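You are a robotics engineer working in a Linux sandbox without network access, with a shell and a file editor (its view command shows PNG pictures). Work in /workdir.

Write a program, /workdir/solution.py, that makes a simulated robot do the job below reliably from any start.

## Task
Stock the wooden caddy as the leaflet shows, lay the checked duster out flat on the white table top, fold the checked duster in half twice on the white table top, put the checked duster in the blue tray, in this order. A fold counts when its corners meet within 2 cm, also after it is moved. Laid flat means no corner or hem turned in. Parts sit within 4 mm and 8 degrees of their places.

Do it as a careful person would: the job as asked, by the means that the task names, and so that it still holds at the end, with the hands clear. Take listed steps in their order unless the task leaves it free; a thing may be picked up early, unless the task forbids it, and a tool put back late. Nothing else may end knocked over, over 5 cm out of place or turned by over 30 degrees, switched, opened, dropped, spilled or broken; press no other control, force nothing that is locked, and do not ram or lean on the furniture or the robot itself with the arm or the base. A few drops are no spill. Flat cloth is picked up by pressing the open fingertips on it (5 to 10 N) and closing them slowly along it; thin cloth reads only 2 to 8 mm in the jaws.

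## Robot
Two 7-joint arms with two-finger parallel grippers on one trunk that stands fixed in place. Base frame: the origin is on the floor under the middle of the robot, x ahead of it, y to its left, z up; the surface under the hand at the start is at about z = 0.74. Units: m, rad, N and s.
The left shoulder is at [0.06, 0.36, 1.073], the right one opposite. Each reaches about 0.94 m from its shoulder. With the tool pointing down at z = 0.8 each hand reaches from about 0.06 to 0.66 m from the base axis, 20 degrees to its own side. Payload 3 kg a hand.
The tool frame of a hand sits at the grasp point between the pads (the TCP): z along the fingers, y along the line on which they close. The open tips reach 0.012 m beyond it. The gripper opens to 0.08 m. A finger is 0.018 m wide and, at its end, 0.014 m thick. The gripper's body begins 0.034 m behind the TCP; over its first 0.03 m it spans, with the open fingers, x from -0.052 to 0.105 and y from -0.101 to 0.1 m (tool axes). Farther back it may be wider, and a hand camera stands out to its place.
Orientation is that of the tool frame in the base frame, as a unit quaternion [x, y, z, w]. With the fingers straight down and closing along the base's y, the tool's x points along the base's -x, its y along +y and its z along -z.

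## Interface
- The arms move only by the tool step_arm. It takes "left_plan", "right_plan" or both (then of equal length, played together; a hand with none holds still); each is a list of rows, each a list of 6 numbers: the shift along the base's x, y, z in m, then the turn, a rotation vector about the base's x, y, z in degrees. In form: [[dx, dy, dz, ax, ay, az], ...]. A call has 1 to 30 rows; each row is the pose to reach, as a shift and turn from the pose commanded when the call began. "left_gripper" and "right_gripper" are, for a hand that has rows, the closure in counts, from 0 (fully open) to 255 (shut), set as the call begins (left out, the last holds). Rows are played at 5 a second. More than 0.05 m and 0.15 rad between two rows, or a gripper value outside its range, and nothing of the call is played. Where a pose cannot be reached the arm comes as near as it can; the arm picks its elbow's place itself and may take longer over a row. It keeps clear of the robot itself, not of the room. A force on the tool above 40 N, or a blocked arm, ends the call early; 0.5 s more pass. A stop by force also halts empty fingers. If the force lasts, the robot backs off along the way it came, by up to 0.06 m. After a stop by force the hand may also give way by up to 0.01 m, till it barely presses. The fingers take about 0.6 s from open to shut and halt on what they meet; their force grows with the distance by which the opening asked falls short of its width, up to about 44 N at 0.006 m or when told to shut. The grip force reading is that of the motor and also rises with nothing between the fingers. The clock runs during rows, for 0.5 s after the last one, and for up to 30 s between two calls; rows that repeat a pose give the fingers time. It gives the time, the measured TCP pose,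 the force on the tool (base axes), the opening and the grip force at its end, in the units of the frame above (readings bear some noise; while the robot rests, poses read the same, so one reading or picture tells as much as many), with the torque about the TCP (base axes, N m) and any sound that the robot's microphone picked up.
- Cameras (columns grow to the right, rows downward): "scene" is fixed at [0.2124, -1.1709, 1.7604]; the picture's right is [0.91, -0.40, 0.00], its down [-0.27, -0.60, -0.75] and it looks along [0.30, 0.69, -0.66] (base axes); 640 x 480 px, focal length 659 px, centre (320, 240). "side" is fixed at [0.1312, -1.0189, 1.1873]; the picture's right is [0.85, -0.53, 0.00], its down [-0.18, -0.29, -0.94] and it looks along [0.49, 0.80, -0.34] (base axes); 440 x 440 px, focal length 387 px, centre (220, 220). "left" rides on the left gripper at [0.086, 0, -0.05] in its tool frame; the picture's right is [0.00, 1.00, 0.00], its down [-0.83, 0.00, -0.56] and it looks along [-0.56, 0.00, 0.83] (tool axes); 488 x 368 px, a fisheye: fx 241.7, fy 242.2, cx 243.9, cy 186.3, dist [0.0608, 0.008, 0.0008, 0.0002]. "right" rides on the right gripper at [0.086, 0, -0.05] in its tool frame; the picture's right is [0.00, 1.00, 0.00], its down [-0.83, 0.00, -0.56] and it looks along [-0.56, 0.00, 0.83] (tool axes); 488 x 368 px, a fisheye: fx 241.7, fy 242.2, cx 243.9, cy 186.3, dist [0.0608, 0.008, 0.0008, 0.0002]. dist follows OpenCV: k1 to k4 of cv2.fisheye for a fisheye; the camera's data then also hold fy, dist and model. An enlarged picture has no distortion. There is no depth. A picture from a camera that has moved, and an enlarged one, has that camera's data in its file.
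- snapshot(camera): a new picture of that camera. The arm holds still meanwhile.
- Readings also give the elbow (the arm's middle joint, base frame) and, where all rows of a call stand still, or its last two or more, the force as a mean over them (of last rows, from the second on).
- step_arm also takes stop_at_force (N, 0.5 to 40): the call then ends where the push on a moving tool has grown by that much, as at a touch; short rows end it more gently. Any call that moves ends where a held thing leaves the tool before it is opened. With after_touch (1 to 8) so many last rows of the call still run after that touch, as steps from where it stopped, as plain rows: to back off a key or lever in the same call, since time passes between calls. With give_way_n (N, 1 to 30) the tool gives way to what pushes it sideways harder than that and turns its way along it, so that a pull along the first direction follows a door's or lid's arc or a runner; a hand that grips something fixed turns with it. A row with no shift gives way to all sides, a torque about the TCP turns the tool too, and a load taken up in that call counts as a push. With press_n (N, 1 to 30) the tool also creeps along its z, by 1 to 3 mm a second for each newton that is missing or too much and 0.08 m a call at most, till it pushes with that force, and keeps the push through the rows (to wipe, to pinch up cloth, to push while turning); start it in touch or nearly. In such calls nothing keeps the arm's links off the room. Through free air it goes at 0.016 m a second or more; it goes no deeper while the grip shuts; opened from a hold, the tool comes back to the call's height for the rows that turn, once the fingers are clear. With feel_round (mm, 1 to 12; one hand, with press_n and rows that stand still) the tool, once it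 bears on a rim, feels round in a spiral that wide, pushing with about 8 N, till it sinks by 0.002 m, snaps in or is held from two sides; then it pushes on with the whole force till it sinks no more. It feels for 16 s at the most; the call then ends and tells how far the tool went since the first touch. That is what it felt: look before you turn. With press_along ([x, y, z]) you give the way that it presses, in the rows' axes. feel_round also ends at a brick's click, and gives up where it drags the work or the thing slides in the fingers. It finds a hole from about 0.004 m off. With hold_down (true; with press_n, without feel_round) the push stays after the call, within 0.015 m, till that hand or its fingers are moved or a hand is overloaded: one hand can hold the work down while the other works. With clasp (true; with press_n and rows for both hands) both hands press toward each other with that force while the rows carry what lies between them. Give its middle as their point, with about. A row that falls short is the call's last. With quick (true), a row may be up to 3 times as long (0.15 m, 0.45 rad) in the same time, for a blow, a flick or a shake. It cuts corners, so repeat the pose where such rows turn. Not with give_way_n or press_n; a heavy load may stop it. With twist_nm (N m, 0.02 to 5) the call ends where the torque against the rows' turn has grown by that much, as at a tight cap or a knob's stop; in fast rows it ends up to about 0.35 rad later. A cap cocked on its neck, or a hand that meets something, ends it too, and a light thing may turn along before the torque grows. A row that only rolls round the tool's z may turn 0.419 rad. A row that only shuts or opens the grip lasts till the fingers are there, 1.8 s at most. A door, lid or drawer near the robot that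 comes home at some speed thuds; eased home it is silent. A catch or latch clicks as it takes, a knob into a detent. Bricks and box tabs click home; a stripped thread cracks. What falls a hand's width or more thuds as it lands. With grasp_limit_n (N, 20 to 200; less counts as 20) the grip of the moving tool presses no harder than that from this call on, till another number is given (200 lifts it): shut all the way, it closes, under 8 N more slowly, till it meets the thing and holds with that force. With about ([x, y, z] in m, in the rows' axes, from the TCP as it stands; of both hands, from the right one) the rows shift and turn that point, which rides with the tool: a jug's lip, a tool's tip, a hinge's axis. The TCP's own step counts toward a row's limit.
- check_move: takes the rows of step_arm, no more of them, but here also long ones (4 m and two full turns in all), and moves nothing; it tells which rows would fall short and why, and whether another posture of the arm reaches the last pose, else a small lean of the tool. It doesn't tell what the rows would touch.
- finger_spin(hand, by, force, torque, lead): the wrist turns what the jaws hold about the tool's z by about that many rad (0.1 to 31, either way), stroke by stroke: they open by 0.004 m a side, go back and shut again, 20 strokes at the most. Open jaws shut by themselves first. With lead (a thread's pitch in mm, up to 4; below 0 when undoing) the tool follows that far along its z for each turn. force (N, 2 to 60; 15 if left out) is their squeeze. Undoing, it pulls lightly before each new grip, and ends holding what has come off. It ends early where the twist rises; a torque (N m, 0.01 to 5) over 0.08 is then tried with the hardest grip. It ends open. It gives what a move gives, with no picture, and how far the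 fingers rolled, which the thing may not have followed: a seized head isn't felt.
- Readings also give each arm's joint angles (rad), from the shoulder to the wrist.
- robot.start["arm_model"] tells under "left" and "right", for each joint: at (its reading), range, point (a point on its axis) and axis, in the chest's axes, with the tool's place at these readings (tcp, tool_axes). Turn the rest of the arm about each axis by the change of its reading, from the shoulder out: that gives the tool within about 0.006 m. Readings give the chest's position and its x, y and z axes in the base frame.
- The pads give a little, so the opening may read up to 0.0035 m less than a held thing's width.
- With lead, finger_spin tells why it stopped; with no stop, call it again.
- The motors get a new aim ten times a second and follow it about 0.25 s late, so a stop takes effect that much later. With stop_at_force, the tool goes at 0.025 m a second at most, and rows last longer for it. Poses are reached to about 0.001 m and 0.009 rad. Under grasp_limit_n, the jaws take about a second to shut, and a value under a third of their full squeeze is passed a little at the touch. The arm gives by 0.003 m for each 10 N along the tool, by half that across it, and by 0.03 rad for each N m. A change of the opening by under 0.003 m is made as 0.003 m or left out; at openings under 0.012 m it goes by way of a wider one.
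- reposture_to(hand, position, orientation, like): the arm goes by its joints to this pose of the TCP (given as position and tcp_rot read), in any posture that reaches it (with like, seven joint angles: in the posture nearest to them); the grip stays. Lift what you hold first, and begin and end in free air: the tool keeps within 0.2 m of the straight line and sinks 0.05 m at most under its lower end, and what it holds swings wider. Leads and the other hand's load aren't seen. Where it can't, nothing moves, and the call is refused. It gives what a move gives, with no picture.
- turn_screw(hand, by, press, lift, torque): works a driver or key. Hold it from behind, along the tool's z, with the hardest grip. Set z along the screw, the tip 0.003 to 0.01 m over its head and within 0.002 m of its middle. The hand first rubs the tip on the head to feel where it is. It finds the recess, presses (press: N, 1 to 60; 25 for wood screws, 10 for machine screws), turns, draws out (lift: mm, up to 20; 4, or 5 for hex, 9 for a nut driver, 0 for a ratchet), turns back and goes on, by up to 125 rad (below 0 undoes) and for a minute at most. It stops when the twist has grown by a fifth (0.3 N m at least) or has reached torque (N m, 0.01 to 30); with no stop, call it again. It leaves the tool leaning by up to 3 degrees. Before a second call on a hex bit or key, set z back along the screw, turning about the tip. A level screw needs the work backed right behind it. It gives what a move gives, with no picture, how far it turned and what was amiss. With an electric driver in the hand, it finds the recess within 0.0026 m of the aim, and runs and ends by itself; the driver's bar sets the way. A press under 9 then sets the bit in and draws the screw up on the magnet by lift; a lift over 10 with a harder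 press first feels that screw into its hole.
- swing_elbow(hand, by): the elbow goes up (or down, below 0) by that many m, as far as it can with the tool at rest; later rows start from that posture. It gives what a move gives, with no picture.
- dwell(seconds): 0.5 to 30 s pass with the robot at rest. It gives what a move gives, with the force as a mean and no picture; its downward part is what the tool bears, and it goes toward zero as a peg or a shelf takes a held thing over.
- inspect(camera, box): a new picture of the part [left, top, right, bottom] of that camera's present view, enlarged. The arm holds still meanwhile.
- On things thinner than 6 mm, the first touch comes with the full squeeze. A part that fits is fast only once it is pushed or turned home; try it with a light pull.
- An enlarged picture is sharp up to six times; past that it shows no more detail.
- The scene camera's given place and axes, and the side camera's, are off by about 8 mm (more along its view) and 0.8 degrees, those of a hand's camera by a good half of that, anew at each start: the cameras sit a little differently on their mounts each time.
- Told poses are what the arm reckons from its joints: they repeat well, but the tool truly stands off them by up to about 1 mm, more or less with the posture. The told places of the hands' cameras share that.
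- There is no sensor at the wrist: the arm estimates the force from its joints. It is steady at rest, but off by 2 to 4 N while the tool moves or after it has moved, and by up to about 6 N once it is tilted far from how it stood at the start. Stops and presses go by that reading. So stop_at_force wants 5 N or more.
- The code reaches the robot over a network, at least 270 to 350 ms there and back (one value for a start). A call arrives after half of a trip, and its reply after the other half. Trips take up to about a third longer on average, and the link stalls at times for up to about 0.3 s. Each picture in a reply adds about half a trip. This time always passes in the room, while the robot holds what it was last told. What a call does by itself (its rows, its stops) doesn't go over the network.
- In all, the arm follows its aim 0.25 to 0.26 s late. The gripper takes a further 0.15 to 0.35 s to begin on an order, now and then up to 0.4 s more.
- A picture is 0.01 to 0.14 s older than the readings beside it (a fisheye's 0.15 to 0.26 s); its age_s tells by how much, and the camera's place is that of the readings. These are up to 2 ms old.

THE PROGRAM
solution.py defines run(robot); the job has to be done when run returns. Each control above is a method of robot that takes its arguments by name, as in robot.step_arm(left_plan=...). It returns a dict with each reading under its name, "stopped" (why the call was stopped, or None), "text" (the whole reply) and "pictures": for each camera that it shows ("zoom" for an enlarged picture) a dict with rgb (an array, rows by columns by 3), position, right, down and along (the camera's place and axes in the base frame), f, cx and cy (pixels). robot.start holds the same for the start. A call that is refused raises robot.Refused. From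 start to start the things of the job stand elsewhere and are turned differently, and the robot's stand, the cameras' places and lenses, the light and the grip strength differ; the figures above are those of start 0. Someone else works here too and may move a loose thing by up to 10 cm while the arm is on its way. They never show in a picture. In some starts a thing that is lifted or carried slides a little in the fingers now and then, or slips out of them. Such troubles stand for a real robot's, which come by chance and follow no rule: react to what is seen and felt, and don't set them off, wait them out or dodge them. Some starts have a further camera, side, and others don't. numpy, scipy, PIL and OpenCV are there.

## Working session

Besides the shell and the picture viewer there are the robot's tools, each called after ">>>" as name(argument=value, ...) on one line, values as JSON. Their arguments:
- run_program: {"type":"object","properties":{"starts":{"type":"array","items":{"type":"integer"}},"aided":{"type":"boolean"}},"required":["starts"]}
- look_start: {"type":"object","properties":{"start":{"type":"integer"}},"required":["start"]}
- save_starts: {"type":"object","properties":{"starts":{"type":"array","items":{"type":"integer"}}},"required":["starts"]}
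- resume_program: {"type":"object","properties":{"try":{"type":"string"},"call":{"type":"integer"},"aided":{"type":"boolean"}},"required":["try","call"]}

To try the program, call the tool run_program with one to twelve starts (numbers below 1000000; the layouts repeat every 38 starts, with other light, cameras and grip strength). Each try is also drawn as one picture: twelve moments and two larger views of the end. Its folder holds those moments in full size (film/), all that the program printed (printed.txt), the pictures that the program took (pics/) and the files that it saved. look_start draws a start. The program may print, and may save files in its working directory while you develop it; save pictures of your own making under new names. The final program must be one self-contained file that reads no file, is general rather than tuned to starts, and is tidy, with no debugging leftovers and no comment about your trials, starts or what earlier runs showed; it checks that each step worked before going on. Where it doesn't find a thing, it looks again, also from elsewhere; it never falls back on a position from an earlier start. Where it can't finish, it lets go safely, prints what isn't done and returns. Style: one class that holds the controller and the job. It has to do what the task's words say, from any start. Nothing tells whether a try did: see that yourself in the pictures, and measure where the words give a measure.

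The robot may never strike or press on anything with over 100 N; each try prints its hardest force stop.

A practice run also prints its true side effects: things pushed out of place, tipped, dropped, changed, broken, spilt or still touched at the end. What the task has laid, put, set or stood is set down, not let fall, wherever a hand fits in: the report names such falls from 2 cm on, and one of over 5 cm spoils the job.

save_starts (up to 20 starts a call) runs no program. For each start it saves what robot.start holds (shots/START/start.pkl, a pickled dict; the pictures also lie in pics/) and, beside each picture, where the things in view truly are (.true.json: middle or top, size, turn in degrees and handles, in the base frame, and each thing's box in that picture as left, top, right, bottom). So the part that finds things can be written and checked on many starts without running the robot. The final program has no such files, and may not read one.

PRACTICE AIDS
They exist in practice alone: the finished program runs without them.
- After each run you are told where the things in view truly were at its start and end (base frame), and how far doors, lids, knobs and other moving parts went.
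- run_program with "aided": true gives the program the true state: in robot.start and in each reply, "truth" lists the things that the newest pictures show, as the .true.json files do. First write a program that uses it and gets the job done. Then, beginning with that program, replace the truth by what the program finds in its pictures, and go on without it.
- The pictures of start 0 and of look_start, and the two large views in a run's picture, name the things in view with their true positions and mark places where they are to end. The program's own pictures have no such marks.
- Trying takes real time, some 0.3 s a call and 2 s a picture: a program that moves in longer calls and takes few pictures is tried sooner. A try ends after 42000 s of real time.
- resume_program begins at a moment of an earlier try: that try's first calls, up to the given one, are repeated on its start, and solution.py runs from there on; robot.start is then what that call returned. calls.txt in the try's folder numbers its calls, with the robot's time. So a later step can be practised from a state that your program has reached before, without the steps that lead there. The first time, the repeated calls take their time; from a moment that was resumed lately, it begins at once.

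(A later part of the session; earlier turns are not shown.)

View /workdir/view/a.png

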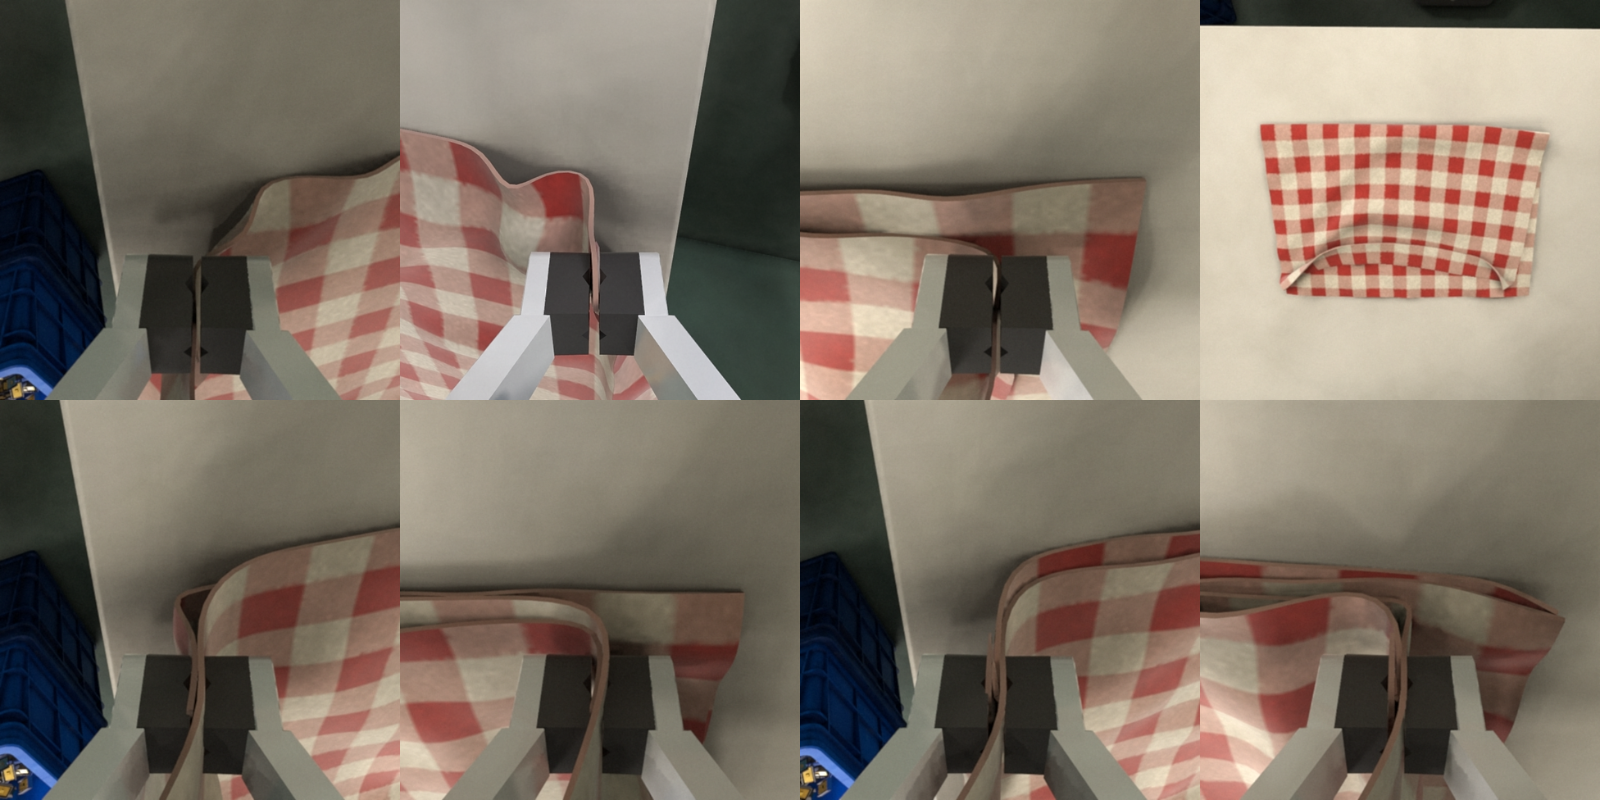

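```bash
cd /workdir && wc -l src/*.py && cat src/j_fold.py
```

```text
    92 src/a_head.py
   598 src/b_geometry.py
   361 src/c_control.py
   252 src/d_see.py
   255 src/e_parts.py
   301 src/f_stock.py
    62 src/g_look.py
   220 src/h_cloth.py
   135 src/i_flat.py
   316 src/j_fold.py
    63 src/k_run.py
     5 src/z_main.py
  2660 total
    # ------------------------------------------------------------ folding

    @staticmethod
    def ridge_grip(left, right):
        """The hold and the grip of two hands that pinch up one ridge at two spots."""
        ahead = unit(leftward(right - left))
        return (np.array([*(left + right) / 2, bearing(ahead), PINCH_Z + 0.007]),
                {hand: np.array([0.0, SIDE[hand] * length(left - right) / 2, np.pi / 2]) for hand in HANDS})

    def see_edge(self, outline):
        """Correct the table's place by where the last view of the duster shows its near edge."""
        widths = to_local(self.table, self.duster)[1] + np.arange(-0.3, 0.3, 0.005)
        points = at_height(grid([-TABLE_HALF[0]], widths), 0.0)
        points = points[length(to_base(self.table, points[:, :2])[:, None] - outline).min(1) > 0.015]
        pose, share = fit_edges(self.duster_view, np.stack([points, points + [0, 0.001, 0]], 1),
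                                upright(at_height(self.table, TABLE_Z), self.table[2]), [0.01, 0, 0, 0, 0, 0.01], (9, 5, 3))
        print("  edge", to_local(self.table, pose[:2, 3])[0], bearing(pose[:2, 0]) - self.table[2], share)  # dev
        if share > 0.5:
            self.table = np.array([*pose[:2, 3], bearing(pose[:2, 0])])

    def see_sheet(self, half, facing=0.0, slack=0.015):
        """The duster's corners, anticlockwise from the far left one as one faces a yaw.

        It must be a neat sheet of these half sides, give or take slack.
        """
        for aside in (0.0, 0.4, -0.4):
            outline = self.see_duster(aside)
            self.see_edge(outline)
            corners = corners_of(outline, half)
            excess = length(corners - np.roll(corners, -1, 0)) - np.tile(2 * half, 2)
            print("  excess", excess * 1000)  # dev
            if np.abs(excess - 0.003).max() < slack:
                return np.roll(corners, 2 * ((corners[0] - corners[1]) @ heading(facing) < 0), 0)
        raise RuntimeError("its corners are not where they belong")

    def plan_shove(self, start, goal, half):
        """Plan to press on a sheet and slide it from one place to another, on a bow that keeps it off other things.

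        One hand turns the folded duster; a larger sheet takes both.
        """
        turn, (along, across) = wrap(goal[2] - start[2]), np.maximum(half - 0.05, 0.085)
        shares = np.linspace(0, 1, 2 + int(abs(turn) / 0.2))[:, None]
        bows = grid([0.0, -0.06, -0.12], [0.0, -0.06, 0.06, -0.12, 0.12, -0.2], [0.0])[:, None]
        ways = (start + shares * [*(goal - start)[:2], turn]
                + to_base([0, 0, self.table[2]], bows + [half[1], 0, 0]) * np.sqrt(shares - shares ** 2))
        room = self.free_room(to_base(ways[:, 1:, None], along_sides(rectangle(half))), 1).min((1, 2))
        pairs = [[(back * along, side * across, np.pi / 2) for side in (1, -1)] for back in (-1, -0.6, -0.3, 0) if abs(turn) < 0.4]
        pairs += [[(share * along, 0, 0), (-other * along, 0, 0)] for share, other in grid([1, 0.6], [1, 0.6])]
        grips = [dict(zip(HANDS, np.array(pair[::way]))) for pair in pairs for way in (1, -1)]
        if half.max() < DUSTER_HALF[1]:
            grips = [{hand: np.array([0, 0, yaw])} for yaw in (0.0, 0.7, -0.7) for hand in HANDS]
        options = []
        for (rank, grip), (places, cost) in itertools.product(enumerate(grips), zip(ways, length(bows[:, 0]) - 8 * room.clip(None, 0.03))):
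            tracks = tracks_of(grip, np.c_[places, np.full(len(places), PINCH_Z + 0.009)])
            stretch = max(length(track[:, :2] - self.arms[hand]["points"][0, :2]).max() for hand, track in tracks.items())
            if len(grip) == 1 or (tracks["left"] - tracks["right"])[:, 1].mean() > 0:
                options.append((0.1 * rank + cost + 4 * max(stretch - 0.79, 0), tracks))
        plans = (self.plan_pinches(tracks, FULL_OPEN, pressed=range(len(shares)))
                 for _, tracks in sorted(options, key=lambda option: option[0]))
        return next(filter(None, plans), None)

    def pat_down(self, half, chosen, top):
        """Pat chosen corners of a sheet flat to the height top, working outward with the shut fingers: gripping curls them."""
        corners = self.see_sheet(half, self.table[2], 0.02)
        for k in chosen:
            yaw = bearing(unit(corners[k] - corners[k - 1]) + unit(corners[k] - corners[k - 3]))
            tracks = [np.array([[*corners[k] - inset * heading(yaw), yaw + turn, top + 0.032] for inset in (0.036, 0.021, 0.006)])
                      for turn in np.arange(4) * np.pi / 4]
            with suppress(RuntimeError):
                plan = self.cheapest(self.plan_pinches({hand: track}, 0.0, pressed=()) for hand in HANDS for track in tracks)
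                (hand, way), = plan.items()
                self.come_down(plan, 0.0)
                self.move({hand: [shifted(pose, down * (top - tip_height(pose, 0.014))) for pose in way["path"][1:-1] for down in (0.5, 1, 1, 0.2)]},
                          0.005, exact=False, stop_at_force=8)
                print("  pat", k, self.readings["stopped"])  # dev
                self.withdraw(plan)
                self.set_jaws(plan, FULL_OPEN)

    def hook_places(self, corners):
        """The places on the table's edge at which the two hands take the near side of a sheet."""
        return self.on_table([-TABLE_HALF[0]], to_local(self.table, corners[1:3])[:, 1] + [-HOOK_INSET, HOOK_INSET], [0.0])

    def plan_hook(self, corners, tracks, draw=0.0, rise=0.0):
        """Plan to hook up the near side of a sheet, higher by rise if it is thick, draw it out and follow tracks."""
        choices = {hand: [] for hand in HANDS}
        for hand, place in zip(HANDS, self.hook_places(corners)):
            for yaw, lean in grid([-np.pi / 2, np.pi / 2], np.arange(-3, 4) * 0.2):
                slant = HOOK_TILT * heading(place[2]) + lean * heading(place[2] + yaw)
                hook = [tool_pose(at_height(to_base(place, [depth, 0.0]), TABLE_Z + rise + up), place[2] + yaw, slant)
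                        for depth, up in (*HOOK_TRACK, HOOK_TRACK[-1] - [draw, 0])]
                carry = [self.reaching(hand, row[[0, 1, 3]], row[2] + yaw, lean) for row in tracks[hand]]
                choices[hand].append((2 * abs(lean) + 4 * lean ** 2, hook + carry))
        return self.plan(choices, FULL_OPEN, 0.0, swings=(0.0, -0.5, 0.5, -1.0, 1.0, -1.4, 1.4))

    def plan_fold(self, corners, stagger=(0.0, 0.0)):
        """Plan to hook up a sheet's near hem at the table's edge, carry it over and lay it on the far one, off by stagger.

        First the hands draw the sheet taut and, if its far hem is hard to reach, a way off the table.
        """
        along, aside = (to_local(self.table, corners[::3]) - to_local(self.table, corners[1:3])).mean(0)
        excess = length(corners[::3] - [self.arms[hand]["points"][0, :2] for hand in HANDS]).max() - FOLD_REACH
        draws = np.r_[max(excess, 0.02) + np.array([0.0, 0.04, 0.08, 1.0]), 0.02, 0.01, 0.0]
        for draw in dict.fromkeys(np.minimum(draws, 0.35 * along)):
            tracks = {}
            for hand, place, far in zip(HANDS, self.hook_places(corners), corners[::3]):
                way = np.array([to_local(place, far)[0] - HOOK_DEPTH, aside]) + stagger
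                tracks[hand] = np.array([[*to_base(place, share * way + [more - draw, 0.0]), place[2], PINCH_Z + up] for share, more, up in (
                    (0, 0.04, 0.035), (0.5, 0.0, 0.5 * way[0] + 0.003), (1, -0.03, 0.04), (1, 0.0, 0.01), (1, 0.035, 0.011), (1, 0.035, HOVER))])
            plan = self.plan_hook(corners, tracks, draw)
            if plan:
                self.draw = draw  # dev
                return plan
        return None

    def fold_spot(self, half):
        """A place for a sheet of these half sides, its near hem just over the table's edge, at which the hands can fold it."""
        middle, spots = max(to_local(self.table, self.work_spot(clear=0.36))[1], -0.15), {}
        for place in self.on_table([half[0] - OVERHANG - TABLE_HALF[0]], middle + SIDESTEPS, [0.0]):
            corners = to_base(place, rectangle(half))
            plan = self.free_room(along_sides(corners), 1).min() > 0.02 and self.plan_fold(corners)
            if plan:
                spots[self.cost_of(plan)] = place
                if min(spots) < 1.6:
                    break
        if not spots:
            raise RuntimeError("there is no place at which the hands can fold it")
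        return spots[min(spots)]

    def line_up(self, half, goal, turn=0.0):
        """Slide the duster, a sheet of these half sides, till its near hem lies just over the table's edge. Gives its corners.

        turn tells about how far it has to be turned for that.
        """
        facing = goal[2] - turn
        for attempt in range(9):
            corners = self.see_sheet(half, facing)
            misses = to_local(goal, corners[1:3])[:, 0] + half[0]
            print("  overhangs", (OVERHANG - misses) * 1000)  # dev
            if np.abs(misses).max() < 0.002 + 0.0003 * attempt and length(corners.mean(0) - goal[:2]) < 0.015:
                return corners
            facing = bearing(leftward(corners[2] - corners[1]))
            start = to_base([*corners[1:3].mean(0), facing], [half[0], 0.0, facing])
            way = np.r_[(goal - start)[:2], wrap(goal[2] - start[2])]
            plans = (self.plan_shove(start, start + share * way, half) for share in (1.0, 0.5, 0.25))
            facing += self.slide(self.cheapest(itertools.islice(filter(None, plans), 1)), FULL_OPEN)
            self.duster = goal[:2]
        raise RuntimeError("it would not lie along the table's edge")

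    def drift(self, corners, drawn):
        """The pose by which a sheet's far end has strayed, as the hands see it, from where a level shift would take it."""
        place = np.array([*corners[::3].mean(0), self.table[2]])
        spots = at_height(grid(np.arange(-0.09, 0.035, 0.006), np.arange(-0.19, 0.19, 0.006)), TABLE_Z + 0.004)
        before = np.clip(redness(sample(self.duster_view, to_base(place, spots))), 0, 0.6)
        layers = [(view, np.where(self.on_fittings(view), np.float32("nan"), np.clip(redness(view["image"]), 0, 0.6)))
                  for view in map(self.look, HANDS)]

        def likeness(places, _):
            now = [sample(view, to_base(places[:, None], spots), layer) for view, layer in layers]
            return np.nansum((np.array(now) - 0.2) * (before - np.nanmean(before)), 0)

        place[:2] += drawn
        offsets = np.linspace(-0.04, 0.04, 11)
        found, marks = best_place(likeness, place + grid(offsets, offsets, np.linspace(-0.15, 0.15, 7)), 0.008, 0.0005, 0.16)
        print("  drift", to_local(place, found) * 1000, round(found[2] - place[2], 3), marks.mean() / np.nanvar(before))  # dev
        return upright(at_height(found, 0.0), found[2]) @ np.linalg.inv(upright(at_height(place, 0.0), place[2]))

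    def aim_fold(self, corners, plan):
        """At the top of a fold, correct the rest of its plan by where the sheet's far end now lies.

        A side that has come closer than it was drawn has that much more cloth in the jaws, so its hand stops short.
        """
        drawn, ahead = np.diff(plan["left"]["path"], axis=0)[8, :2, 3], heading(self.table[2])
        drift, fars = self.drift(corners, drawn), at_height(corners[::3] + drawn, 0.0)
        extras = (self.hook_places(corners)[:, :2] - corners[1:3] + (fars - transform(drift, fars))[:, :2]) @ ahead
        print("  drift extras", extras * 1000 - 2.5)  # dev
        for way, extra in zip(plan.values(), np.clip(extras - 0.0025, 0.0, 0.03)):
            way["path"] = list(drift @ way["path"])
            way["path"][11:14] = shifted(way["path"][11], -extra), *(shifted(pose, 0.0, -extra * ahead) for pose in way["path"][12:14])

    def take_hem(self, half, goal, planner, thickness):
        """Line a sheet up at a goal, lift its near hem with the outer fingers and shut the jaws on at least that thickness.

        planner gives the plan for the sheet's corners. Returns both.
        """
        for farther in (0.0, 0.002, 0.004):
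            corners = self.line_up(half, to_base(goal, [-farther, 0.0, goal[2]]), 0.7)
            plan = self.cheapest([planner(corners)])
            self.take_up(plan)
            self.note_fold("start", plan)  # dev
            self.follow(plan, 0, 2, 0.015, opening=FULL_OPEN)
            self.follow(plan, 2, 5, 0.004)
            for k, opening in enumerate(np.linspace(FULL_OPEN, 0.0, 5)[1:], 5):
                self.follow(plan, k, k + 1, 0.003, opening=opening, grasp_limit_n=200)
            self.nudge(dict.fromkeys(plan, (*0.008 * heading(goal[2]), 0.012)), 0.005, settle=1)
            self.note_fold("shut", plan)  # dev
            if min(map(self.opening, HANDS)) > thickness and (thickness < FOURFOLD or self.lifts_all(corners, plan)):
                return corners, plan
            print("Trouble hook missed")  # dev
            self.follow(plan, 8, 9, 0.005)
            self.set_jaws(plan, 0.03)
            self.nudge(dict.fromkeys(plan, -0.035 * heading(self.table[2])), exact=False)
            self.withdraw(plan)
        raise RuntimeError("its hem could not be taken")

    def lifts_all(self, corners, plan):
        """Raise a hem a little, as planned, and see that no layer stays on the table. If one does, it is lowered again."""
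        self.follow(plan, 10, 12, 0.012)
        patch = grid(np.arange(0.002, 0.024, 0.003), np.arange(-0.021, 0.022, 0.003))
        spots = at_height(to_base(self.hook_places(corners)[:, None], patch), TABLE_Z + 0.002)
        red = np.array([reddish(sample(self.look(hand), spots)) for hand in HANDS])
        print("X left", np.nanmean(red, 2).round(2).tolist(), np.isfinite(red).mean(2).round(2).tolist())  # dev
        if np.nansum(red - 0.25, (0, 2)).max() <= 0:
            return True
        self.follow(plan, 10, 11, 0.008)
        return False

    def leave_hem(self, plan):
        """Open the jaws and draw the lower fingers out from under a hem, as the end of a plan has it."""
        self.note_fold("over", plan)  # dev
        self.set_jaws(plan, 0.03)
        self.follow(plan, -2, -1, 0.01, exact=False)
        self.withdraw(plan)

    def fold(self, half, thickness, stagger):
        """Fold the duster, a sheet of these half sides and at least this thickness, across its length."""
        goal = self.fold_spot(half)
        corners, plan = self.take_hem(half, goal, lambda seen: self.plan_fold(seen, stagger), thickness)
        self.folded = True
        self.follow(plan, 9, 10, 0.01)
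        self.note_fold("drawn", plan)  # dev
        self.follow(plan, 10, 12, 0.012)
        self.aim_fold(corners, plan)
        self.note_fold("apex", plan)  # dev
        self.follow(plan, 11, -2, 0.012, exact=False)
        self.duster = np.mean([self.aim[hand][:2, 3] for hand in HANDS], 0) - 0.4 * half[0] * heading(goal[2])
        self.leave_hem(plan)

    def check_folds(self, slack):
        """The corners of the twice folded duster, whose outline and stripes must show that its layers lie square."""
        corners = self.see_sheet(QUARTER_HALF, slack=0.0085 + slack)
        ends = 0.4 * (corners + np.roll(corners, 1, 0)) + 0.2 * corners.mean(0)
        print("  weave", [abs(stripes_along(self.duster_view, *ends[k::2])) for k in range(2)])  # dev
        if min(abs(stripes_along(self.duster_view, *ends[k::2])) for k in range(2)) < 0.8 - 40 * slack:
            raise RuntimeError("its layers lie askew")
        return corners

    # ------------------------------------------------------------ the tray

    def plan_drag(self, goal):
        """Plan to take the tray by one of its walls and draw it to a place."""
        start, self.tray = self.tray, None
        rows = np.array([[*place, TABLE_Z + TRAY_HEIGHT - 0.008]
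                         for place in (start, (*goal[:2], start[2] + wrap(2 * (goal[2] - start[2])) / 2))])
        plans = [self.plan_pinches(tracks_of({hand: np.array([*heading(way) * (TRAY_HALF - 0.002), way + np.pi / 2])},
                                             rows), 0.04, pressed=())
                 for hand in HANDS for way in np.arange(0, 4, 1 + within(start, TRAY_HALF, self.duster)) * np.pi / 2]
        self.tray = start
        return self.cheapest(plans)

    def see_tray(self):
        """Find the tray anew, from close by or, failing that, over the whole table."""
        view = self.look_at(self.tray, 0.36, slant=0.15)
        if not (view is not None and self.find_tray([view]) or self.find_tray(self.survey())):
            raise RuntimeError("the tray was not found")

    def drag_tray(self, goal):
        """Draw the tray over the table to a place, and see that it stands there."""
        for _ in range(4):
            if length(self.tray[:2] - goal[:2]) < 0.015 and abs(wrap(2 * (self.tray[2] - goal[2]))) < 0.2:
                return
            plan = self.plan_drag(goal)
            if self.take_hold(plan, 0.04):
                self.follow(plan, 2, 3, 0.02)
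                self.tray = goal
            self.let_go(plan, 0.04)
            self.see_tray()
        raise RuntimeError("the tray would not go to its place")

    def plan_stow(self, corners, tray):
        """Plan to hook up the folded duster by its hems, carry it hanging and trail it out in a tray."""
        places, yaw = self.hook_places(corners), self.table[2]
        start, end = places.mean(0), [*tray[:2], yaw + wrap(2 * (tray[2] - yaw)) / 2]
        rows = [[*to_base(place, [ahead, 0.0, place[2]]), PINCH_Z + up] for place, ahead, up in (
            (start, 0.03, 0.04), (start, 0.058, 0.06), (start, 0.09, 0.12), (start, 0.11, 0.19), (end, 0.11, 0.19),
            (end, 0.11, 0.155), (end, 0.005, 0.048), (end, -0.045, 0.015), (end, -0.08, 0.016), (end, -0.08, HOVER))]
        grip = {hand: np.r_[to_local(start, place), 0.0] for hand, place in zip(HANDS, places)}
        now, self.tray = self.tray, tray
        plan = self.plan_hook(corners, tracks_of(grip, np.array(rows)), rise=0.003)
        self.tray = now
        return plan

    def stow_spots(self):
        """Places side by side for the folded duster and the tray, at which the hands can put the one in the other."""
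        middle = to_local(self.table, self.work_spot(0.12, 0.28))[1]
        for along in middle + SIDESTEPS:
            place = self.on_table([QUARTER_HALF[0] - OVERHANG - 0.003 - TABLE_HALF[0]], [along], [0.0])[0]
            corners = to_base(place, rectangle(QUARTER_HALF))
            for tray in self.on_table([TRAY_HALF[0] + 0.01 - TABLE_HALF[0]], [along - 0.25], [0.0, -0.15]):
                if min(side_gap(thing, along_sides(corners)).min() for thing in self.caddy_obstacles(None)) > 0.02 and self.plan_stow(corners, tray):
                    return place, tray
        raise RuntimeError("the hands cannot reach into the tray")

    def stow(self):
        """Turn the folded duster's hems to the table's edge, draw the tray up beside it and put it in."""
        goal, tray = self.stow_spots()
        self.line_up(QUARTER_HALF, goal, np.pi)
        self.drag_tray(tray)
        print("READY")  # dev
        _, plan = self.take_hem(QUARTER_HALF, goal, lambda seen: self.plan_stow(seen, self.tray), FOURFOLD)
        self.follow(plan, 12, 14, 0.012)
        self.note_fold("hang", plan)  # dev
        self.follow(plan, 14, 15, 0.02, settle=5)
        self.check_hold(plan)
        self.follow(plan, 15, -2, 0.012)
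        self.duster = self.tray[:2]
        self.leave_hem(plan)
```

```bash
cd /workdir && cat src/h_cloth.py src/k_run.py src/z_main.py && cat dev/f5.py dev/hook.py dev/r0.py
```

```text
    # ------------------------------------------------------------ handling cloth

    def free_room(self, points, overhang=0.0):
        """How far points lie from the things on the table and from its edge, which they may pass by overhang."""
        raster = level_grid(self.table, 0.85, 0.005, TABLE_Z)[..., :2]
        things = [block(self.tray, TRAY_HALF, TABLE_Z), *self.obstacles()]
        room = np.min([(TABLE_HALF + overhang - np.abs(to_local(self.table, raster))).min(-1),
                       *(side_gap(thing, raster) for thing in things)], 0)
        cells = np.moveaxis((points - raster[0, 0]) / 0.005, -1, 0)[::-1]
        return ndimage.map_coordinates(room, cells, order=1, cval=-1)

    def work_spot(self, left=0.0, clear=0.42):
        """The middle of the room for the duster: before the robot or to the left of that, but clear of the caddy."""
        along = min(to_local(self.table, [0.55, left])[1], to_local(self.table, self.caddy)[1] - clear)
        return to_base(self.table, [-0.18, along])

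    def reaching(self, hand, position, yaw, lean):
        """A tool pose that leans toward yaw by lean, tilted outward or inward as far as the arm needs."""
        shoulder = self.arms[hand]["points"][0]
        for tilt in np.arange(0.0, 0.9, 0.06) * np.sign(length(position[:2] - shoulder[:2]) - 0.45):
            pose = tool_pose(position, yaw, lean * heading(yaw) + tilt * unit(position[:2] - shoulder[:2]))
            hub, fingers = transform(pose, [0, 0, -0.207]) - shoulder, pose[:3, 2]
            if 0.23 < length(hub - 0.088 * unit(hub - fingers * (hub @ fingers))) < 0.695:
                break
        return pose

    def plan_pinches(self, tracks, opening, leaning=np.inf, pressed=(0,)):
        """Plan for hands to come down on the first place of their tracks, follow them and rise from the last.

        A track's rows are x, y, yaw and z; the jaws close across the yaw. A hand may lean in the first rows.
        In the pressed rows its fingertips are level, and its arm is stretched far enough to press gently.
        """
        choices = {}
        for hand, track in tracks.items():
            if pressed and length(track[0, :2] - self.arms[hand]["points"][0, :2]) < PRESS_REACH:
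                return None
            choices[hand] = []
            for flip, lean in grid([0.0, np.pi], [0.0, 0.2, -0.2, 0.4, -0.4, 0.6]):
                path = [self.reaching(hand, row[[0, 1, 3]], row[2] + flip, lean * (k < leaning)) for k, row in enumerate(track)]
                path = [shifted(pose, 0.035 * abs(pose[2, 1])) for pose in path]
                for k in pressed:
                    path[k] = tool_pose(track[k, [0, 1, 3]], track[k, 2] + flip, lean * heading(track[k, 2] + flip))
                choices[hand].append((2 * abs(lean) + 20 * abs(path[0][2, 1]),
                                      [shifted(path[0], HOVER), *path, shifted(path[-1], HOVER)]))
        return self.plan(choices, opening, 0.005)

    def follow(self, plan, first, last, step, **options):
        """Take the hands through a stretch of their planned paths."""
        return self.move({hand: way["path"][first:last] for hand, way in plan.items()}, step, **options)

    def nudge(self, shifts, step=0.01, **options):
        """Shift hands, each by its own level vector and, if a third number is given, upward."""
        return self.move({hand: [shifted(self.aim[hand], sum(shift[2:]), shift)] for hand, shift in shifts.items()},
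                         step, **options)

    def bear_down(self, hands):
        """Feel gently for the cloth and press the fingertips on it. Returns whether all hands found it.

        Fingers chatter where they press hard on thin cloth, and jam on the bare table, so they keep just off that.
        """
        shifts = {}
        for hand in hands:
            self.nudge({hand: (0, 0, -0.012)}, 0.0015, stop_at_force=5)
            thickness = tip_height(self.pose(hand), self.opening(hand) / 2) - TABLE_Z
            shifts[hand] = (0, 0, 0.0008 if thickness < 0.0007 else -min(0.0008 + 0.35 * thickness, 0.003))
        self.nudge(shifts, settle=2, stop_at_force=40)
        if max(shifts.values())[2] > 0: print("Trouble bare")  # dev
        return all(up < 0 for _, _, up in shifts.values())

    def ease_off(self, hands):
        """Take the push off the fingertips."""
        self.nudge(dict.fromkeys(hands, (0, 0, 0.009)), 0.02, settle=2)
        self.aim.update({hand: self.pose(hand) for hand in hands})

    def slide(self, plan, opening):
        """Press the fingertips on the duster and slide it slowly as planned, or as far as it goes easily. Gives its turn."""
        self.come_down(plan, opening)
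        if self.bear_down(plan):
            self.move({hand: [shifted(pose, self.aim[hand][2, 3] - pose[2, 3]) for pose in way["path"][2:-1]]
                       for hand, way in plan.items()}, 0.005, stop_at_force=25)
            if self.readings["stopped"]: print("Trouble slide stopped")  # dev
        self.ease_off(plan)
        self.withdraw(plan)
        return next(turn_between(way["path"][1], self.aim[hand])[2] for hand, way in plan.items())

    def come_down(self, plan, opening):
        """Bring the open fingers down to the first place of a plan."""
        self.take_up(plan)
        self.move({hand: [way["path"][0], *(shifted(way["path"][1], up) for up in (0.014, 0.005, 0.0))]
                   for hand, way in plan.items()}, 0.025, opening=opening)

    def take_hold(self, plan, opening):
        """Come down round a rigid thing as planned and shut the jaws on it. Tells whether they got there."""
        self.take_up(plan)
        self.move({hand: [way["path"][0], shifted(way["path"][1], 0.03)] for hand, way in plan.items()}, opening=opening)
        if self.follow(plan, 1, 2, 0.005, stop_at_force=8):
            return False
        self.set_jaws(plan, 0.0, grasp_limit_n=200)
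        return True

    def pinch(self, plan, opening):
        """Pinch up cloth where a plan comes down. A hand that misses it tries once more, with its jaws wider."""
        self.come_down(plan, opening)
        self.gather(plan)
        for hand in plan:
            if self.opening(hand) < THINNEST:
                print("Trouble repinch")  # dev
                self.set_jaws([hand], WIDE_SPAN)
                self.gather([hand])
        self.check_hold(plan)

    def gather(self, hands):
        """Press the open fingertips on the cloth just under them and shut them along it."""
        self.bear_down(hands)
        if self.set_jaws(hands, 0.0, grasp_limit_n=200, stop_at_force=30):
            self.set_jaws(hands, 0.0)
        self.ease_off(hands)

    def check_hold(self, hands):
        """Make sure that hands have cloth in their jaws."""
        if min(map(self.opening, hands)) < THINNEST:
            raise RuntimeError("it is not in the fingers")

    def withdraw(self, hands):
        """Raise hands off the cloth, and a little apart if they are two."""
        middle = np.mean([self.aim[hand][:2, 3] for hand in hands], 0)
        self.move({hand: [shifted(self.aim[hand], 0.7 * HOVER),
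                          shifted(self.aim[hand], HOVER, 0.025 * unit(self.aim[hand][:2, 3] - middle))] for hand in hands}, 0.025, exact=False)

    def let_go(self, hands, opening):
        """Open the jaws and rise."""
        self.set_jaws(hands, opening)
        self.move({hand: [shifted(self.aim[hand], HOVER)] for hand in hands}, 0.025, exact=False)

    def put_down(self):
        """After a mishap, bring what the hands still hold well over the table, lower it and let go."""
        hands = [hand for hand in HANDS if self.opening(hand) < 0.02 or self.aim[hand][2, 3] < CARRY_Z or len(self.load[hand])]
        if any(THINNEST < self.opening(hand) < 0.02 or len(self.load[hand]) for hand in hands):
            for up, aside in ((0.0, 0.0), (0.06, 0.0), (0.0, 0.1), (0.0, -0.1)):
                spots = np.array([self.aim[hand][:3, 3] for hand in hands])
                inward = max(0.2 - TABLE_HALF[0] - to_local(self.table, spots)[:, 0].max(), 0)
                with suppress(RuntimeError):
                    self.nudge(dict.fromkeys(hands, (0, 0, max(PINCH_Z + 0.01 - spots[:, 2].min(), 0))), exact=False)
                    self.nudge(dict.fromkeys(hands, to_base([0, 0, self.table[2]], [inward, aside, up])), 0.025)
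                    break
            spots = np.array([self.aim[hand][:3, 3] for hand in hands])
            low = PINCH_Z + 0.03 if self.free_room(spots[:, :2], 0.2).min() > 0.1 else CARRY_Z
            with suppress(RuntimeError):
                self.nudge(dict.fromkeys(hands, (0, 0, min(low - spots[:, 2].min(), 0))), 0.025)
        for hand in hands:
            with suppress(RuntimeError):
                self.let_go([hand], TIP_SPAN)

    def lay_track(self, hold, end, hang, kind, heights):
        """Rows of x, y, yaw and z along which cloth is lifted at hold and drawn out flat to end.

        Either its tail is set on the table, or all of it is lowered before the table and drawn "in" over the edge.
        heights tell how far it rises straight up, how high it is drawn along and how high that ends.
        """
        rise, low, last = heights
        if kind == "in":
            edge = to_local(self.table, end)[0] + TABLE_HALF[0]
            slope = [(edge + 0.05, hang + 0.015), (edge + 0.05, low + 0.02), (edge, low), (0.05, low)]
        else:
            landed = (hang - 0.065, hang - 0.035) if kind == "out" else (0.6 * hang + 0.7 * DRAG, 0.7 * hang)
            slope = [(hang + DRAG, hang + 0.015), landed, (0.13, 0.11), (0.06, 0.05)]
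        aloft = hold + (to_base(end, [-slope[0][0], 0.0, end[2]]) - hold) * [[0.0] * 3, [0.25, 0.25, 0.6], [0.6, 0.6, 1.0]]
        return np.array([*([*place, PINCH_Z + up + 0.015] for place, up in zip(aloft, (rise, (rise + 2 * hang) / 3, hang))),
                         *([*to_base(end, [-back, 0.0, end[2]]), PINCH_Z + up] for back, up in (*slope, (0.005, low), (0.0, last)))])

    def lay_ends(self, grip, hang, width, kind, goal):
        """The places to which a grip may draw cloth, and how ill each suits for room, reach and its goal.

        It is drawn "in" over the table's edge, "out" till its leading hem has passed the edge, or just "on" the table.
        """
        depth, spares, yaws = {"in": (hang + EDGE_GAP, np.arange(-0.03, 0.14, 0.01), [0]),
                               "out": (-0.015, np.zeros(1), [180]),
                               "on": (0.04, np.arange(0.0, 0.5, 0.02), range(-180, 180, 10))}[kind]
        ends = self.on_table(depth + spares - TABLE_HALF[0], np.arange(-0.6, 0.6, 0.02), np.radians(yaws))
        cloth = grid(np.linspace(-hang - DRAG - 0.1 * (kind == "out"), 0.03, 8), np.linspace(-0.5, 0.5, 7) * width)
        room = self.free_room(to_base(ends[:, None], cloth), kind != "on").reshape(-1, 8, 7)
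        costs = 2 * np.exp(-room[:, 1:].min((1, 2)) / 0.025) + 3 * length(to_base(ends, [-0.45 * hang, 0.0]) - goal)
        spares = to_local(self.table, ends)[:, 0] + TABLE_HALF[0] - depth
        costs += np.exp(-room.min((1, 2)) / 0.03) * (kind != "in") + np.maximum(5 * spares, -15 * spares) * (kind != "on")
        for (hand, pinch), (back, least, most) in itertools.product(grip.items(), (
                (0.0, 0.25, 0.815), (hang - INSET, 0.42, 0.9), (hang + DRAG, 0.25, 0.9))):
            arm = to_base(ends, pinch[:2] - [back, 0]) - self.arms[hand]["points"][0, :2]
            costs += 30 * ((length(arm) - 0.7).clip(0) ** 2 + (least - length(arm)).clip(0) + (length(arm) > most))
            if len(grip) == 2:
                askew = wrap(ends[:, 2] + bearing(pinch[:2]) - bearing(arm))
                costs += 100 * (0.12 + 0.2 * back - SIDE[hand] * 2 * length(pinch[:2]) * askew).clip(0) ** 2
        return ends, costs

    def plan_lay(self, grips, hang, width, opening, heights, goal=None):
        """Plan to lift cloth and draw it out flat where there is most room. Gives the cost, the plan and its end.

        grips are the (hold, grip, kinds) to choose from: the hold (x, y, yaw, z) faces the way the cloth is to be
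        drawn, the grip gives each hand's pinch (x, y, yaw) in its frame, and kinds tells what each kind of lay costs.
        """
        options = []
        for hold, grip, kinds in grips:
            start = self.plan_pinches(tracks_of(grip, hold[None]), opening)
            for kind in kinds if start else ():
                ends, costs = self.lay_ends(grip, hang, width, kind, self.work_spot() if goal is None else goal)
                facing = bearing(grip["left"][:2]) - np.pi / 2 if len(grip) == 2 else -hold[2]
                turns = wrap(ends[:, 2] + facing) - wrap(hold[2] + facing)
                costs += kinds[kind] + 0.15 * np.abs(turns) + self.cost_of(start)
                for _ in range(6 if kind == "on" else 3):
                    best = costs.argmin()
                    end = np.r_[ends[best, :2], hold[2] + turns[best]]
                    tracks = tracks_of(grip, np.vstack([hold, self.lay_track(hold[:3], end, hang, kind, heights)]))
                    options += [(costs[best], end, tracks, np.inf, kind), (costs[best] + 2, end, tracks, 3, kind)]
                    costs[length(ends[:, :2] - ends[best, :2]) + 0.15 * np.abs(turns - turns[best]) < 0.055] = np.inf
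        for cost, end, tracks, leaning, kind in sorted(options, key=lambda option: option[0])[:20]:
            plan = cost < 25 and self.plan_pinches(tracks, opening, leaning)
            if plan:
                print("  lay", round(cost, 2), *tracks, end, kind, leaning, round(self.cost_of(plan), 1))  # dev
                return cost, plan, end
        raise RuntimeError("the hands cannot lay it out")

    # ------------------------------------------------------------ the job

    def stock_caddy(self):
        """Seat all the parts, in the leaflet's order."""
        self.get_bearings()
        for step in STOCK:
            try:
                self.stock_part(step)
            except RuntimeError as trouble:
                raise RuntimeError(f"the {step.colour} {step.shape.name}: {trouble}") from trouble
        self.steps_done = 1

    def put_duster_away(self):
        """Lay the duster flat, fold it twice and stow it, the tray being drawn aside. After a mishap all is done anew."""
        for slack in 0.001 * np.arange(6):
            self.drag_tray(self.on_table([-0.15], [-0.54], [0.0])[0])
            self.lay_flat(anew=slack > 0.0015)
            self.steps_done = 2
            print("STAGE flat")  # dev
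            try:
                self.pat_down(DUSTER_HALF, range(4), TABLE_Z + 0.0025)
                self.fold(DUSTER_HALF, THINNEST, (0.0, -0.002))
                self.pat_down(FOLDED_HALF[::-1], (0, 3), TABLE_Z + 0.0035)
                self.fold(FOLDED_HALF, DOUBLE, (-0.005, 0.0))
                self.pat_down(QUARTER_HALF, (0,), TABLE_Z + 0.005)
                self.check_folds(slack)
                self.stow()
                self.pat_down(QUARTER_HALF, (2,), TABLE_Z + TRAY_FLOOR + 0.005)
                if not within(self.tray, TRAY_HALF + 0.005, self.check_folds(slack + 0.001)).all():
                    raise RuntimeError("it does not lie in the tray")
                print("STAGE stowed", spread(TC(self)) if self.truth else 0)  # dev
                self.steps_done = 4
                return
            except RuntimeError as trouble:
                print(f"Trouble with the duster: {trouble}")
                self.steps_done = 1
                self.put_down()
        raise RuntimeError("it would not stay folded")

    def tidy_duster(self):
        """Put the duster away in the tray, and draw that back to where it stood."""
        self.duster, self.heap = self.duster if self.heap else self.work_spot(), []
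        self.see_tray()
        home = self.tray
        self.home = home  # dev
        try:
            self.put_duster_away()
        finally:
            self.drag_tray(home)
        print("STAGE home", spread(TC(self)) if self.truth else 0)  # dev

    def work(self):
        """Do the job, or tell what is not done and let go safely. The hands end clear of the work."""
        try:
            self.stock_caddy()
            self.tidy_duster()
        except (RuntimeError, InterruptedError) as trouble:
            print(f"Not done: {', '.join(STEPS[self.steps_done:])} ({trouble})")
            self.put_down()
        for hand in HANDS:
            with suppress(RuntimeError, InterruptedError):
                self.park(hand)


def run(robot):
    """Do the whole job with a robot."""
    Job(robot).work()
class Enough(BaseException): pass
def run(robot):
    job=setup(robot); note=job.note_duster; job.rounds=30; job.draw=0
    def counted(*a):
        note(*a)
        if time.time()-job.t0>3600 and not job.folded or job.ndust>70: job.drag_tray=lambda g:None; raise Enough
    job.note_duster=counted
    try:
        try: job.stock_caddy(); print('STAGE stocked',job.ncall)
        except RuntimeError as e: print('STAGE stock FAILED',e); dump('stocked',state(job)); raise Enough
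        dump('stocked',state(job))
        job.tidy_duster()
        for h in HANDS: job.park(h)
    except Enough: pass
    except Exception: traceback.print_exc(file=sys.stdout)
    dump('state',state(job))
import sys, time, pickle, traceback
def setup(robot):
    sys.stdout=open('log.txt','w',buffering=1); np.set_printoptions(precision=4,suppress=True,linewidth=200)
    job=Job(robot); job.t0=time.time(); job.ncall=0; job.truth={}
    order=job.order
    def logged(control,**a):
        try: r=order(control,**a); job.ncall+=1
        except RuntimeError as e: print('Trouble REFUSED',e,a.get('hand'),np.round(a.get('like',0),3)); raise
        for t in r.get('truth') or []:
            o=job.truth.get(t['name']); job.truth[t['name']]=t
            if o and 'centre' in t and 'tape' not in t['name'] and length(np.subtract(o['centre'],t['centre']))>0.012 and max(o['centre'][2],t['centre'][2])<(0.8 if 'leaf' not in t['name'] else 2): print('  MOVED',t['name'],o['centre'],t['centre'],o.get('yaw'),t.get('yaw'),'tilt',t.get('tilt'))
        if r.get('truth'): job.truths=r['truth']
        H=[h for h in HANDS if h+'_plan' in a or a.get('hand')==h]
        print('#%d %.1f/%.0f'%(job.ncall,job.readings['t'],time.time()-job.t0),control[:4],a.get('camera',''),*[f"{h[0]} n{len(a.get(h+'_plan',[]))} p{job.readings[h+'_position']} f{job.readings[h+'_contact_force']} w{job.opening(h)}" for h in H],
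              'dq %.2f'%np.abs(job.joints(a['hand'])-a['like']).max() if 'like' in a else '',*[k for k in a if k in('press_n','stop_at_force','feel_round')],r.get('stopped') or '')
        return r
    job.order=logged
    def note_held(view,held,step):
        c=transform(view['tool']@held,[0,0,step.shape.height/2]); T=[t for t in getattr(job,'truths',[]) if step.shape.name in t['name'] and step.colour in t['name']]
        if T:
            t=min(T,key=lambda t:length(t['centre']-c)); d=(t['centre']-c)@(view['tool']@held)[:3,:3]
            if length(d)>0.003 or t['tilt']>3:
                print('  SLID',d*1000,t['tilt']); job.saved.setdefault('slid',[]).append((view,held,step[0],step[1][0],t))
    def note_trouble(step):
        job.order('snapshot',camera='scene')
        print('  TRUTH',[(t['centre'],t['tilt']) for t in getattr(job,'truths',[]) if step.shape.name in t['name'] and step.colour in t['name']])
    def note_stray(views,step,spot):
        T=[t for t in getattr(job,'truths',[]) if step.shape.name in t['name'] and step.colour in t['name']]
        print('  STRAY TRUTH',[(t['centre'],t['tilt']) for t in T]); job.nstray=getattr(job,'nstray',0)+1
        dump('stray%d'%job.nstray,dict(views=views,step=STOCK.index(step),spot=spot,truth=T,state=state(job),wide=getattr(job,'wide',None)))
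    spots=job.stray_spots
    def stray_spots(views,colour): job.wide=views; return spots(views,colour)
    job.stray_spots=stray_spots
    def note_duster(views,outline):
        job.ndust=getattr(job,'ndust',0)+1; d=job.truth.get('checked duster')
        if d: D=np.array(d['own_corners']); print('  DUSTER',job.ndust,D[:,:2].tolist(),'adj',np.round(length(D-np.roll(D,-1,0))*1000),d['top_z'],d['lies_open'])
        dump('dust%02d'%job.ndust,dict(views=[{k:v for k,v in w.items() if k!='whole'} for w in views],outline=outline,truth=d,state=state(job),call=job.ncall))
    def note_fold(tag,plan):
        if not job.truth or tag=='drawn': return
        for h in HANDS if tag in('shut','over') else ['right'] if tag=='drawn' else []: job.order('inspect',camera=h,box=[144,130,344,330])
        if tag=='end': return
        F=np.array([*to_base(job.table,[-TABLE_HALF[0],0]),job.table[2]]); D=TC(job); X=np.c_[to_local(F,D),D[:,2]-TABLE_Z]*1000
        if tag=='start': job.corder=np.lexsort((-X[:,1],X[:,0]>100)); job.cmid=X[:,1].mean()
        print('  P',tag,np.round(X[job.corder]-[0,job.cmid,0]).astype(int).tolist(),*['%s %s w%.1f'%(h[0],np.round(np.r_[to_local(F,job.pose(h)[:3,3]),job.pose(h)[2,3]-PINCH_Z]*1000-[0,job.cmid,0]),job.opening(h)*1000) for h in HANDS],'draw %d'%(1000*job.draw))
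    job.note_fold=note_fold; job.span,job.press=0.07,10; job.rounds=10
    job.note_duster=note_duster; job.note_hang=job.note_action=lambda:None
    job.note_stray=note_stray; job.note_held=note_held; job.note_trouble=note_trouble
    return job
def pack(x):
    if isinstance(x,dict): return {k:(v.astype(np.float16) if k in('image','whole') else pack(v)) for k,v in x.items()}
    if isinstance(x,(list,tuple)): return [pack(v) for v in x]
    return x
def dump(name,x): pickle.dump(pack(x),open(name+'.pkl','wb'))
def state(j):
    d={k:getattr(j,k,None) for k in ('table','tray','leaflet','caddy','heap','duster','home','mount','gains','rest','arms')}
    d['loose']=[(p.colour,p.shape.name,p.spot,p.axis) for p in j.loose]; d['seated']=[STOCK.index(p) for p in j.seated]; return d
def restore(j,d):
    SH={s.name:s for s in (SPOOL,POT,ROLL)}
    for k,v in d.items(): setattr(j,k,v)
    j.loose=[Part(c,SH[n],np.array(s),np.array(a)) for c,n,s,a in d['loose']]; j.seated=[STOCK[i] for i in d['seated']]
def resume(robot):
    import base64
    st=robot.start
    if 'left_position' not in st: st=dict(st,**robot.dwell(seconds=0.5))
    S=pickle.loads(base64.b64decode(STATES)); key=min(S,key=lambda k:np.abs(np.r_[st['left_position'],st['right_position']]-k).sum())
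    Job.arm_model=lambda s,h:S[key]['arms'][h]
    class R:
        start=st
        def __getattr__(s,k): return getattr(robot,k)
    job=setup(R()); restore(job,S[key]); return job
def duster(job,cam='scene'):
    job.order('snapshot',camera=cam); d=job.truth['checked duster']; print('   duster',d['own_corners'],d['top_z'],d['lies_open']); return np.array(d['own_corners'])
def spread(C): return length(C[:,None]-C).max()
def layers(job,yaw,tag):
    job.order('snapshot',camera='scene'); d=job.truth['checked duster']; D=np.array(d['own_corners']); R=np.c_[to_local([*D.mean(0)[:2],yaw],D),D[:,2]-D[:,2].mean()]
    print('  L',tag,np.round(R*1000).astype(int).tolist(),'adj',np.round(length(D-np.roll(D,-1,0))*1000),'max %.0f'%(1000*spread(D)),d['top_z'],d['lies_open']); return D
def watch(job,zoom=None):
    order=job.order
    def watched(control,**a):
        r=order(control,**a)
        if control=='step_arm':
            l,q=job.pose('left')[:3,3],job.pose('right')[:3,3]
            if zoom:
                for h in HANDS: order('inspect',camera=h,box=zoom)
            else: order('snapshot',camera='scene')
            d=job.truth['checked duster']; D=np.array(d['own_corners'])
            print('  W%d'%job.ncall,np.round(np.c_[to_local([*(l+q)[:2]/2,bearing(-leftward((l-q)[:2]))],D),D[:,2]-l[2]]*1000).astype(int).tolist(),d['top_z'],'z%.3f'%l[2],[job.opening(h) for h in HANDS])
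        return r
    job.order=watched
def shot(job,size=0.25,cams=('scene',)):
    c=np.mean([job.pose(h)[:3,3] for h in HANDS if job.pose(h)[2,3]<1.0 or job.opening(h)<0.02] or [at_height(job.duster,0.8)],0)-[0,0,0.05]
    for cam in cams:
        if cam not in job.saved: job.saved[cam]=job.look(cam)
        v=job.saved[cam]; half=size*v['focal'][0]/length(c-v['frame'][:3,3])
        Job.order(job,'inspect',camera=cam,box=np.round(np.clip(project(v,c)+[[-half],[half]],0,v['image'].shape[1::-1])).astype(int).ravel().tolist())
def film(job,size=0.22,cams=('scene',)):
    order=job.order
    def filmed(control,**a):
        r=order(control,**a)
        if control=='step_arm': shot(job,size,cams)
        return r
    job.order=filmed
def TC(job): return np.array(job.truth['checked duster']['own_corners'])
def ACW(job):
    D=TC(job)[:,:2]; return D if leftward(D[1]-D[0])@(D[2]-D[1])>0 else D[::-1]
def close(job,p,yaw,h=0.2,slant=0.8,r=0.1):
    v=job.look_at(np.array(p[:2]),h,slant=slant,yaw=yaw)
    if v is not None: job.enlarge(v,at_height(p[:2],TABLE_Z),r)
def run(robot):
    job=setup(robot); job.rounds=40; job.draw=0
    try:
        job.stock_caddy(); job.tidy_duster()
        for h in HANDS: job.park(h)
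    except Exception: traceback.print_exc(file=sys.stdout)
```

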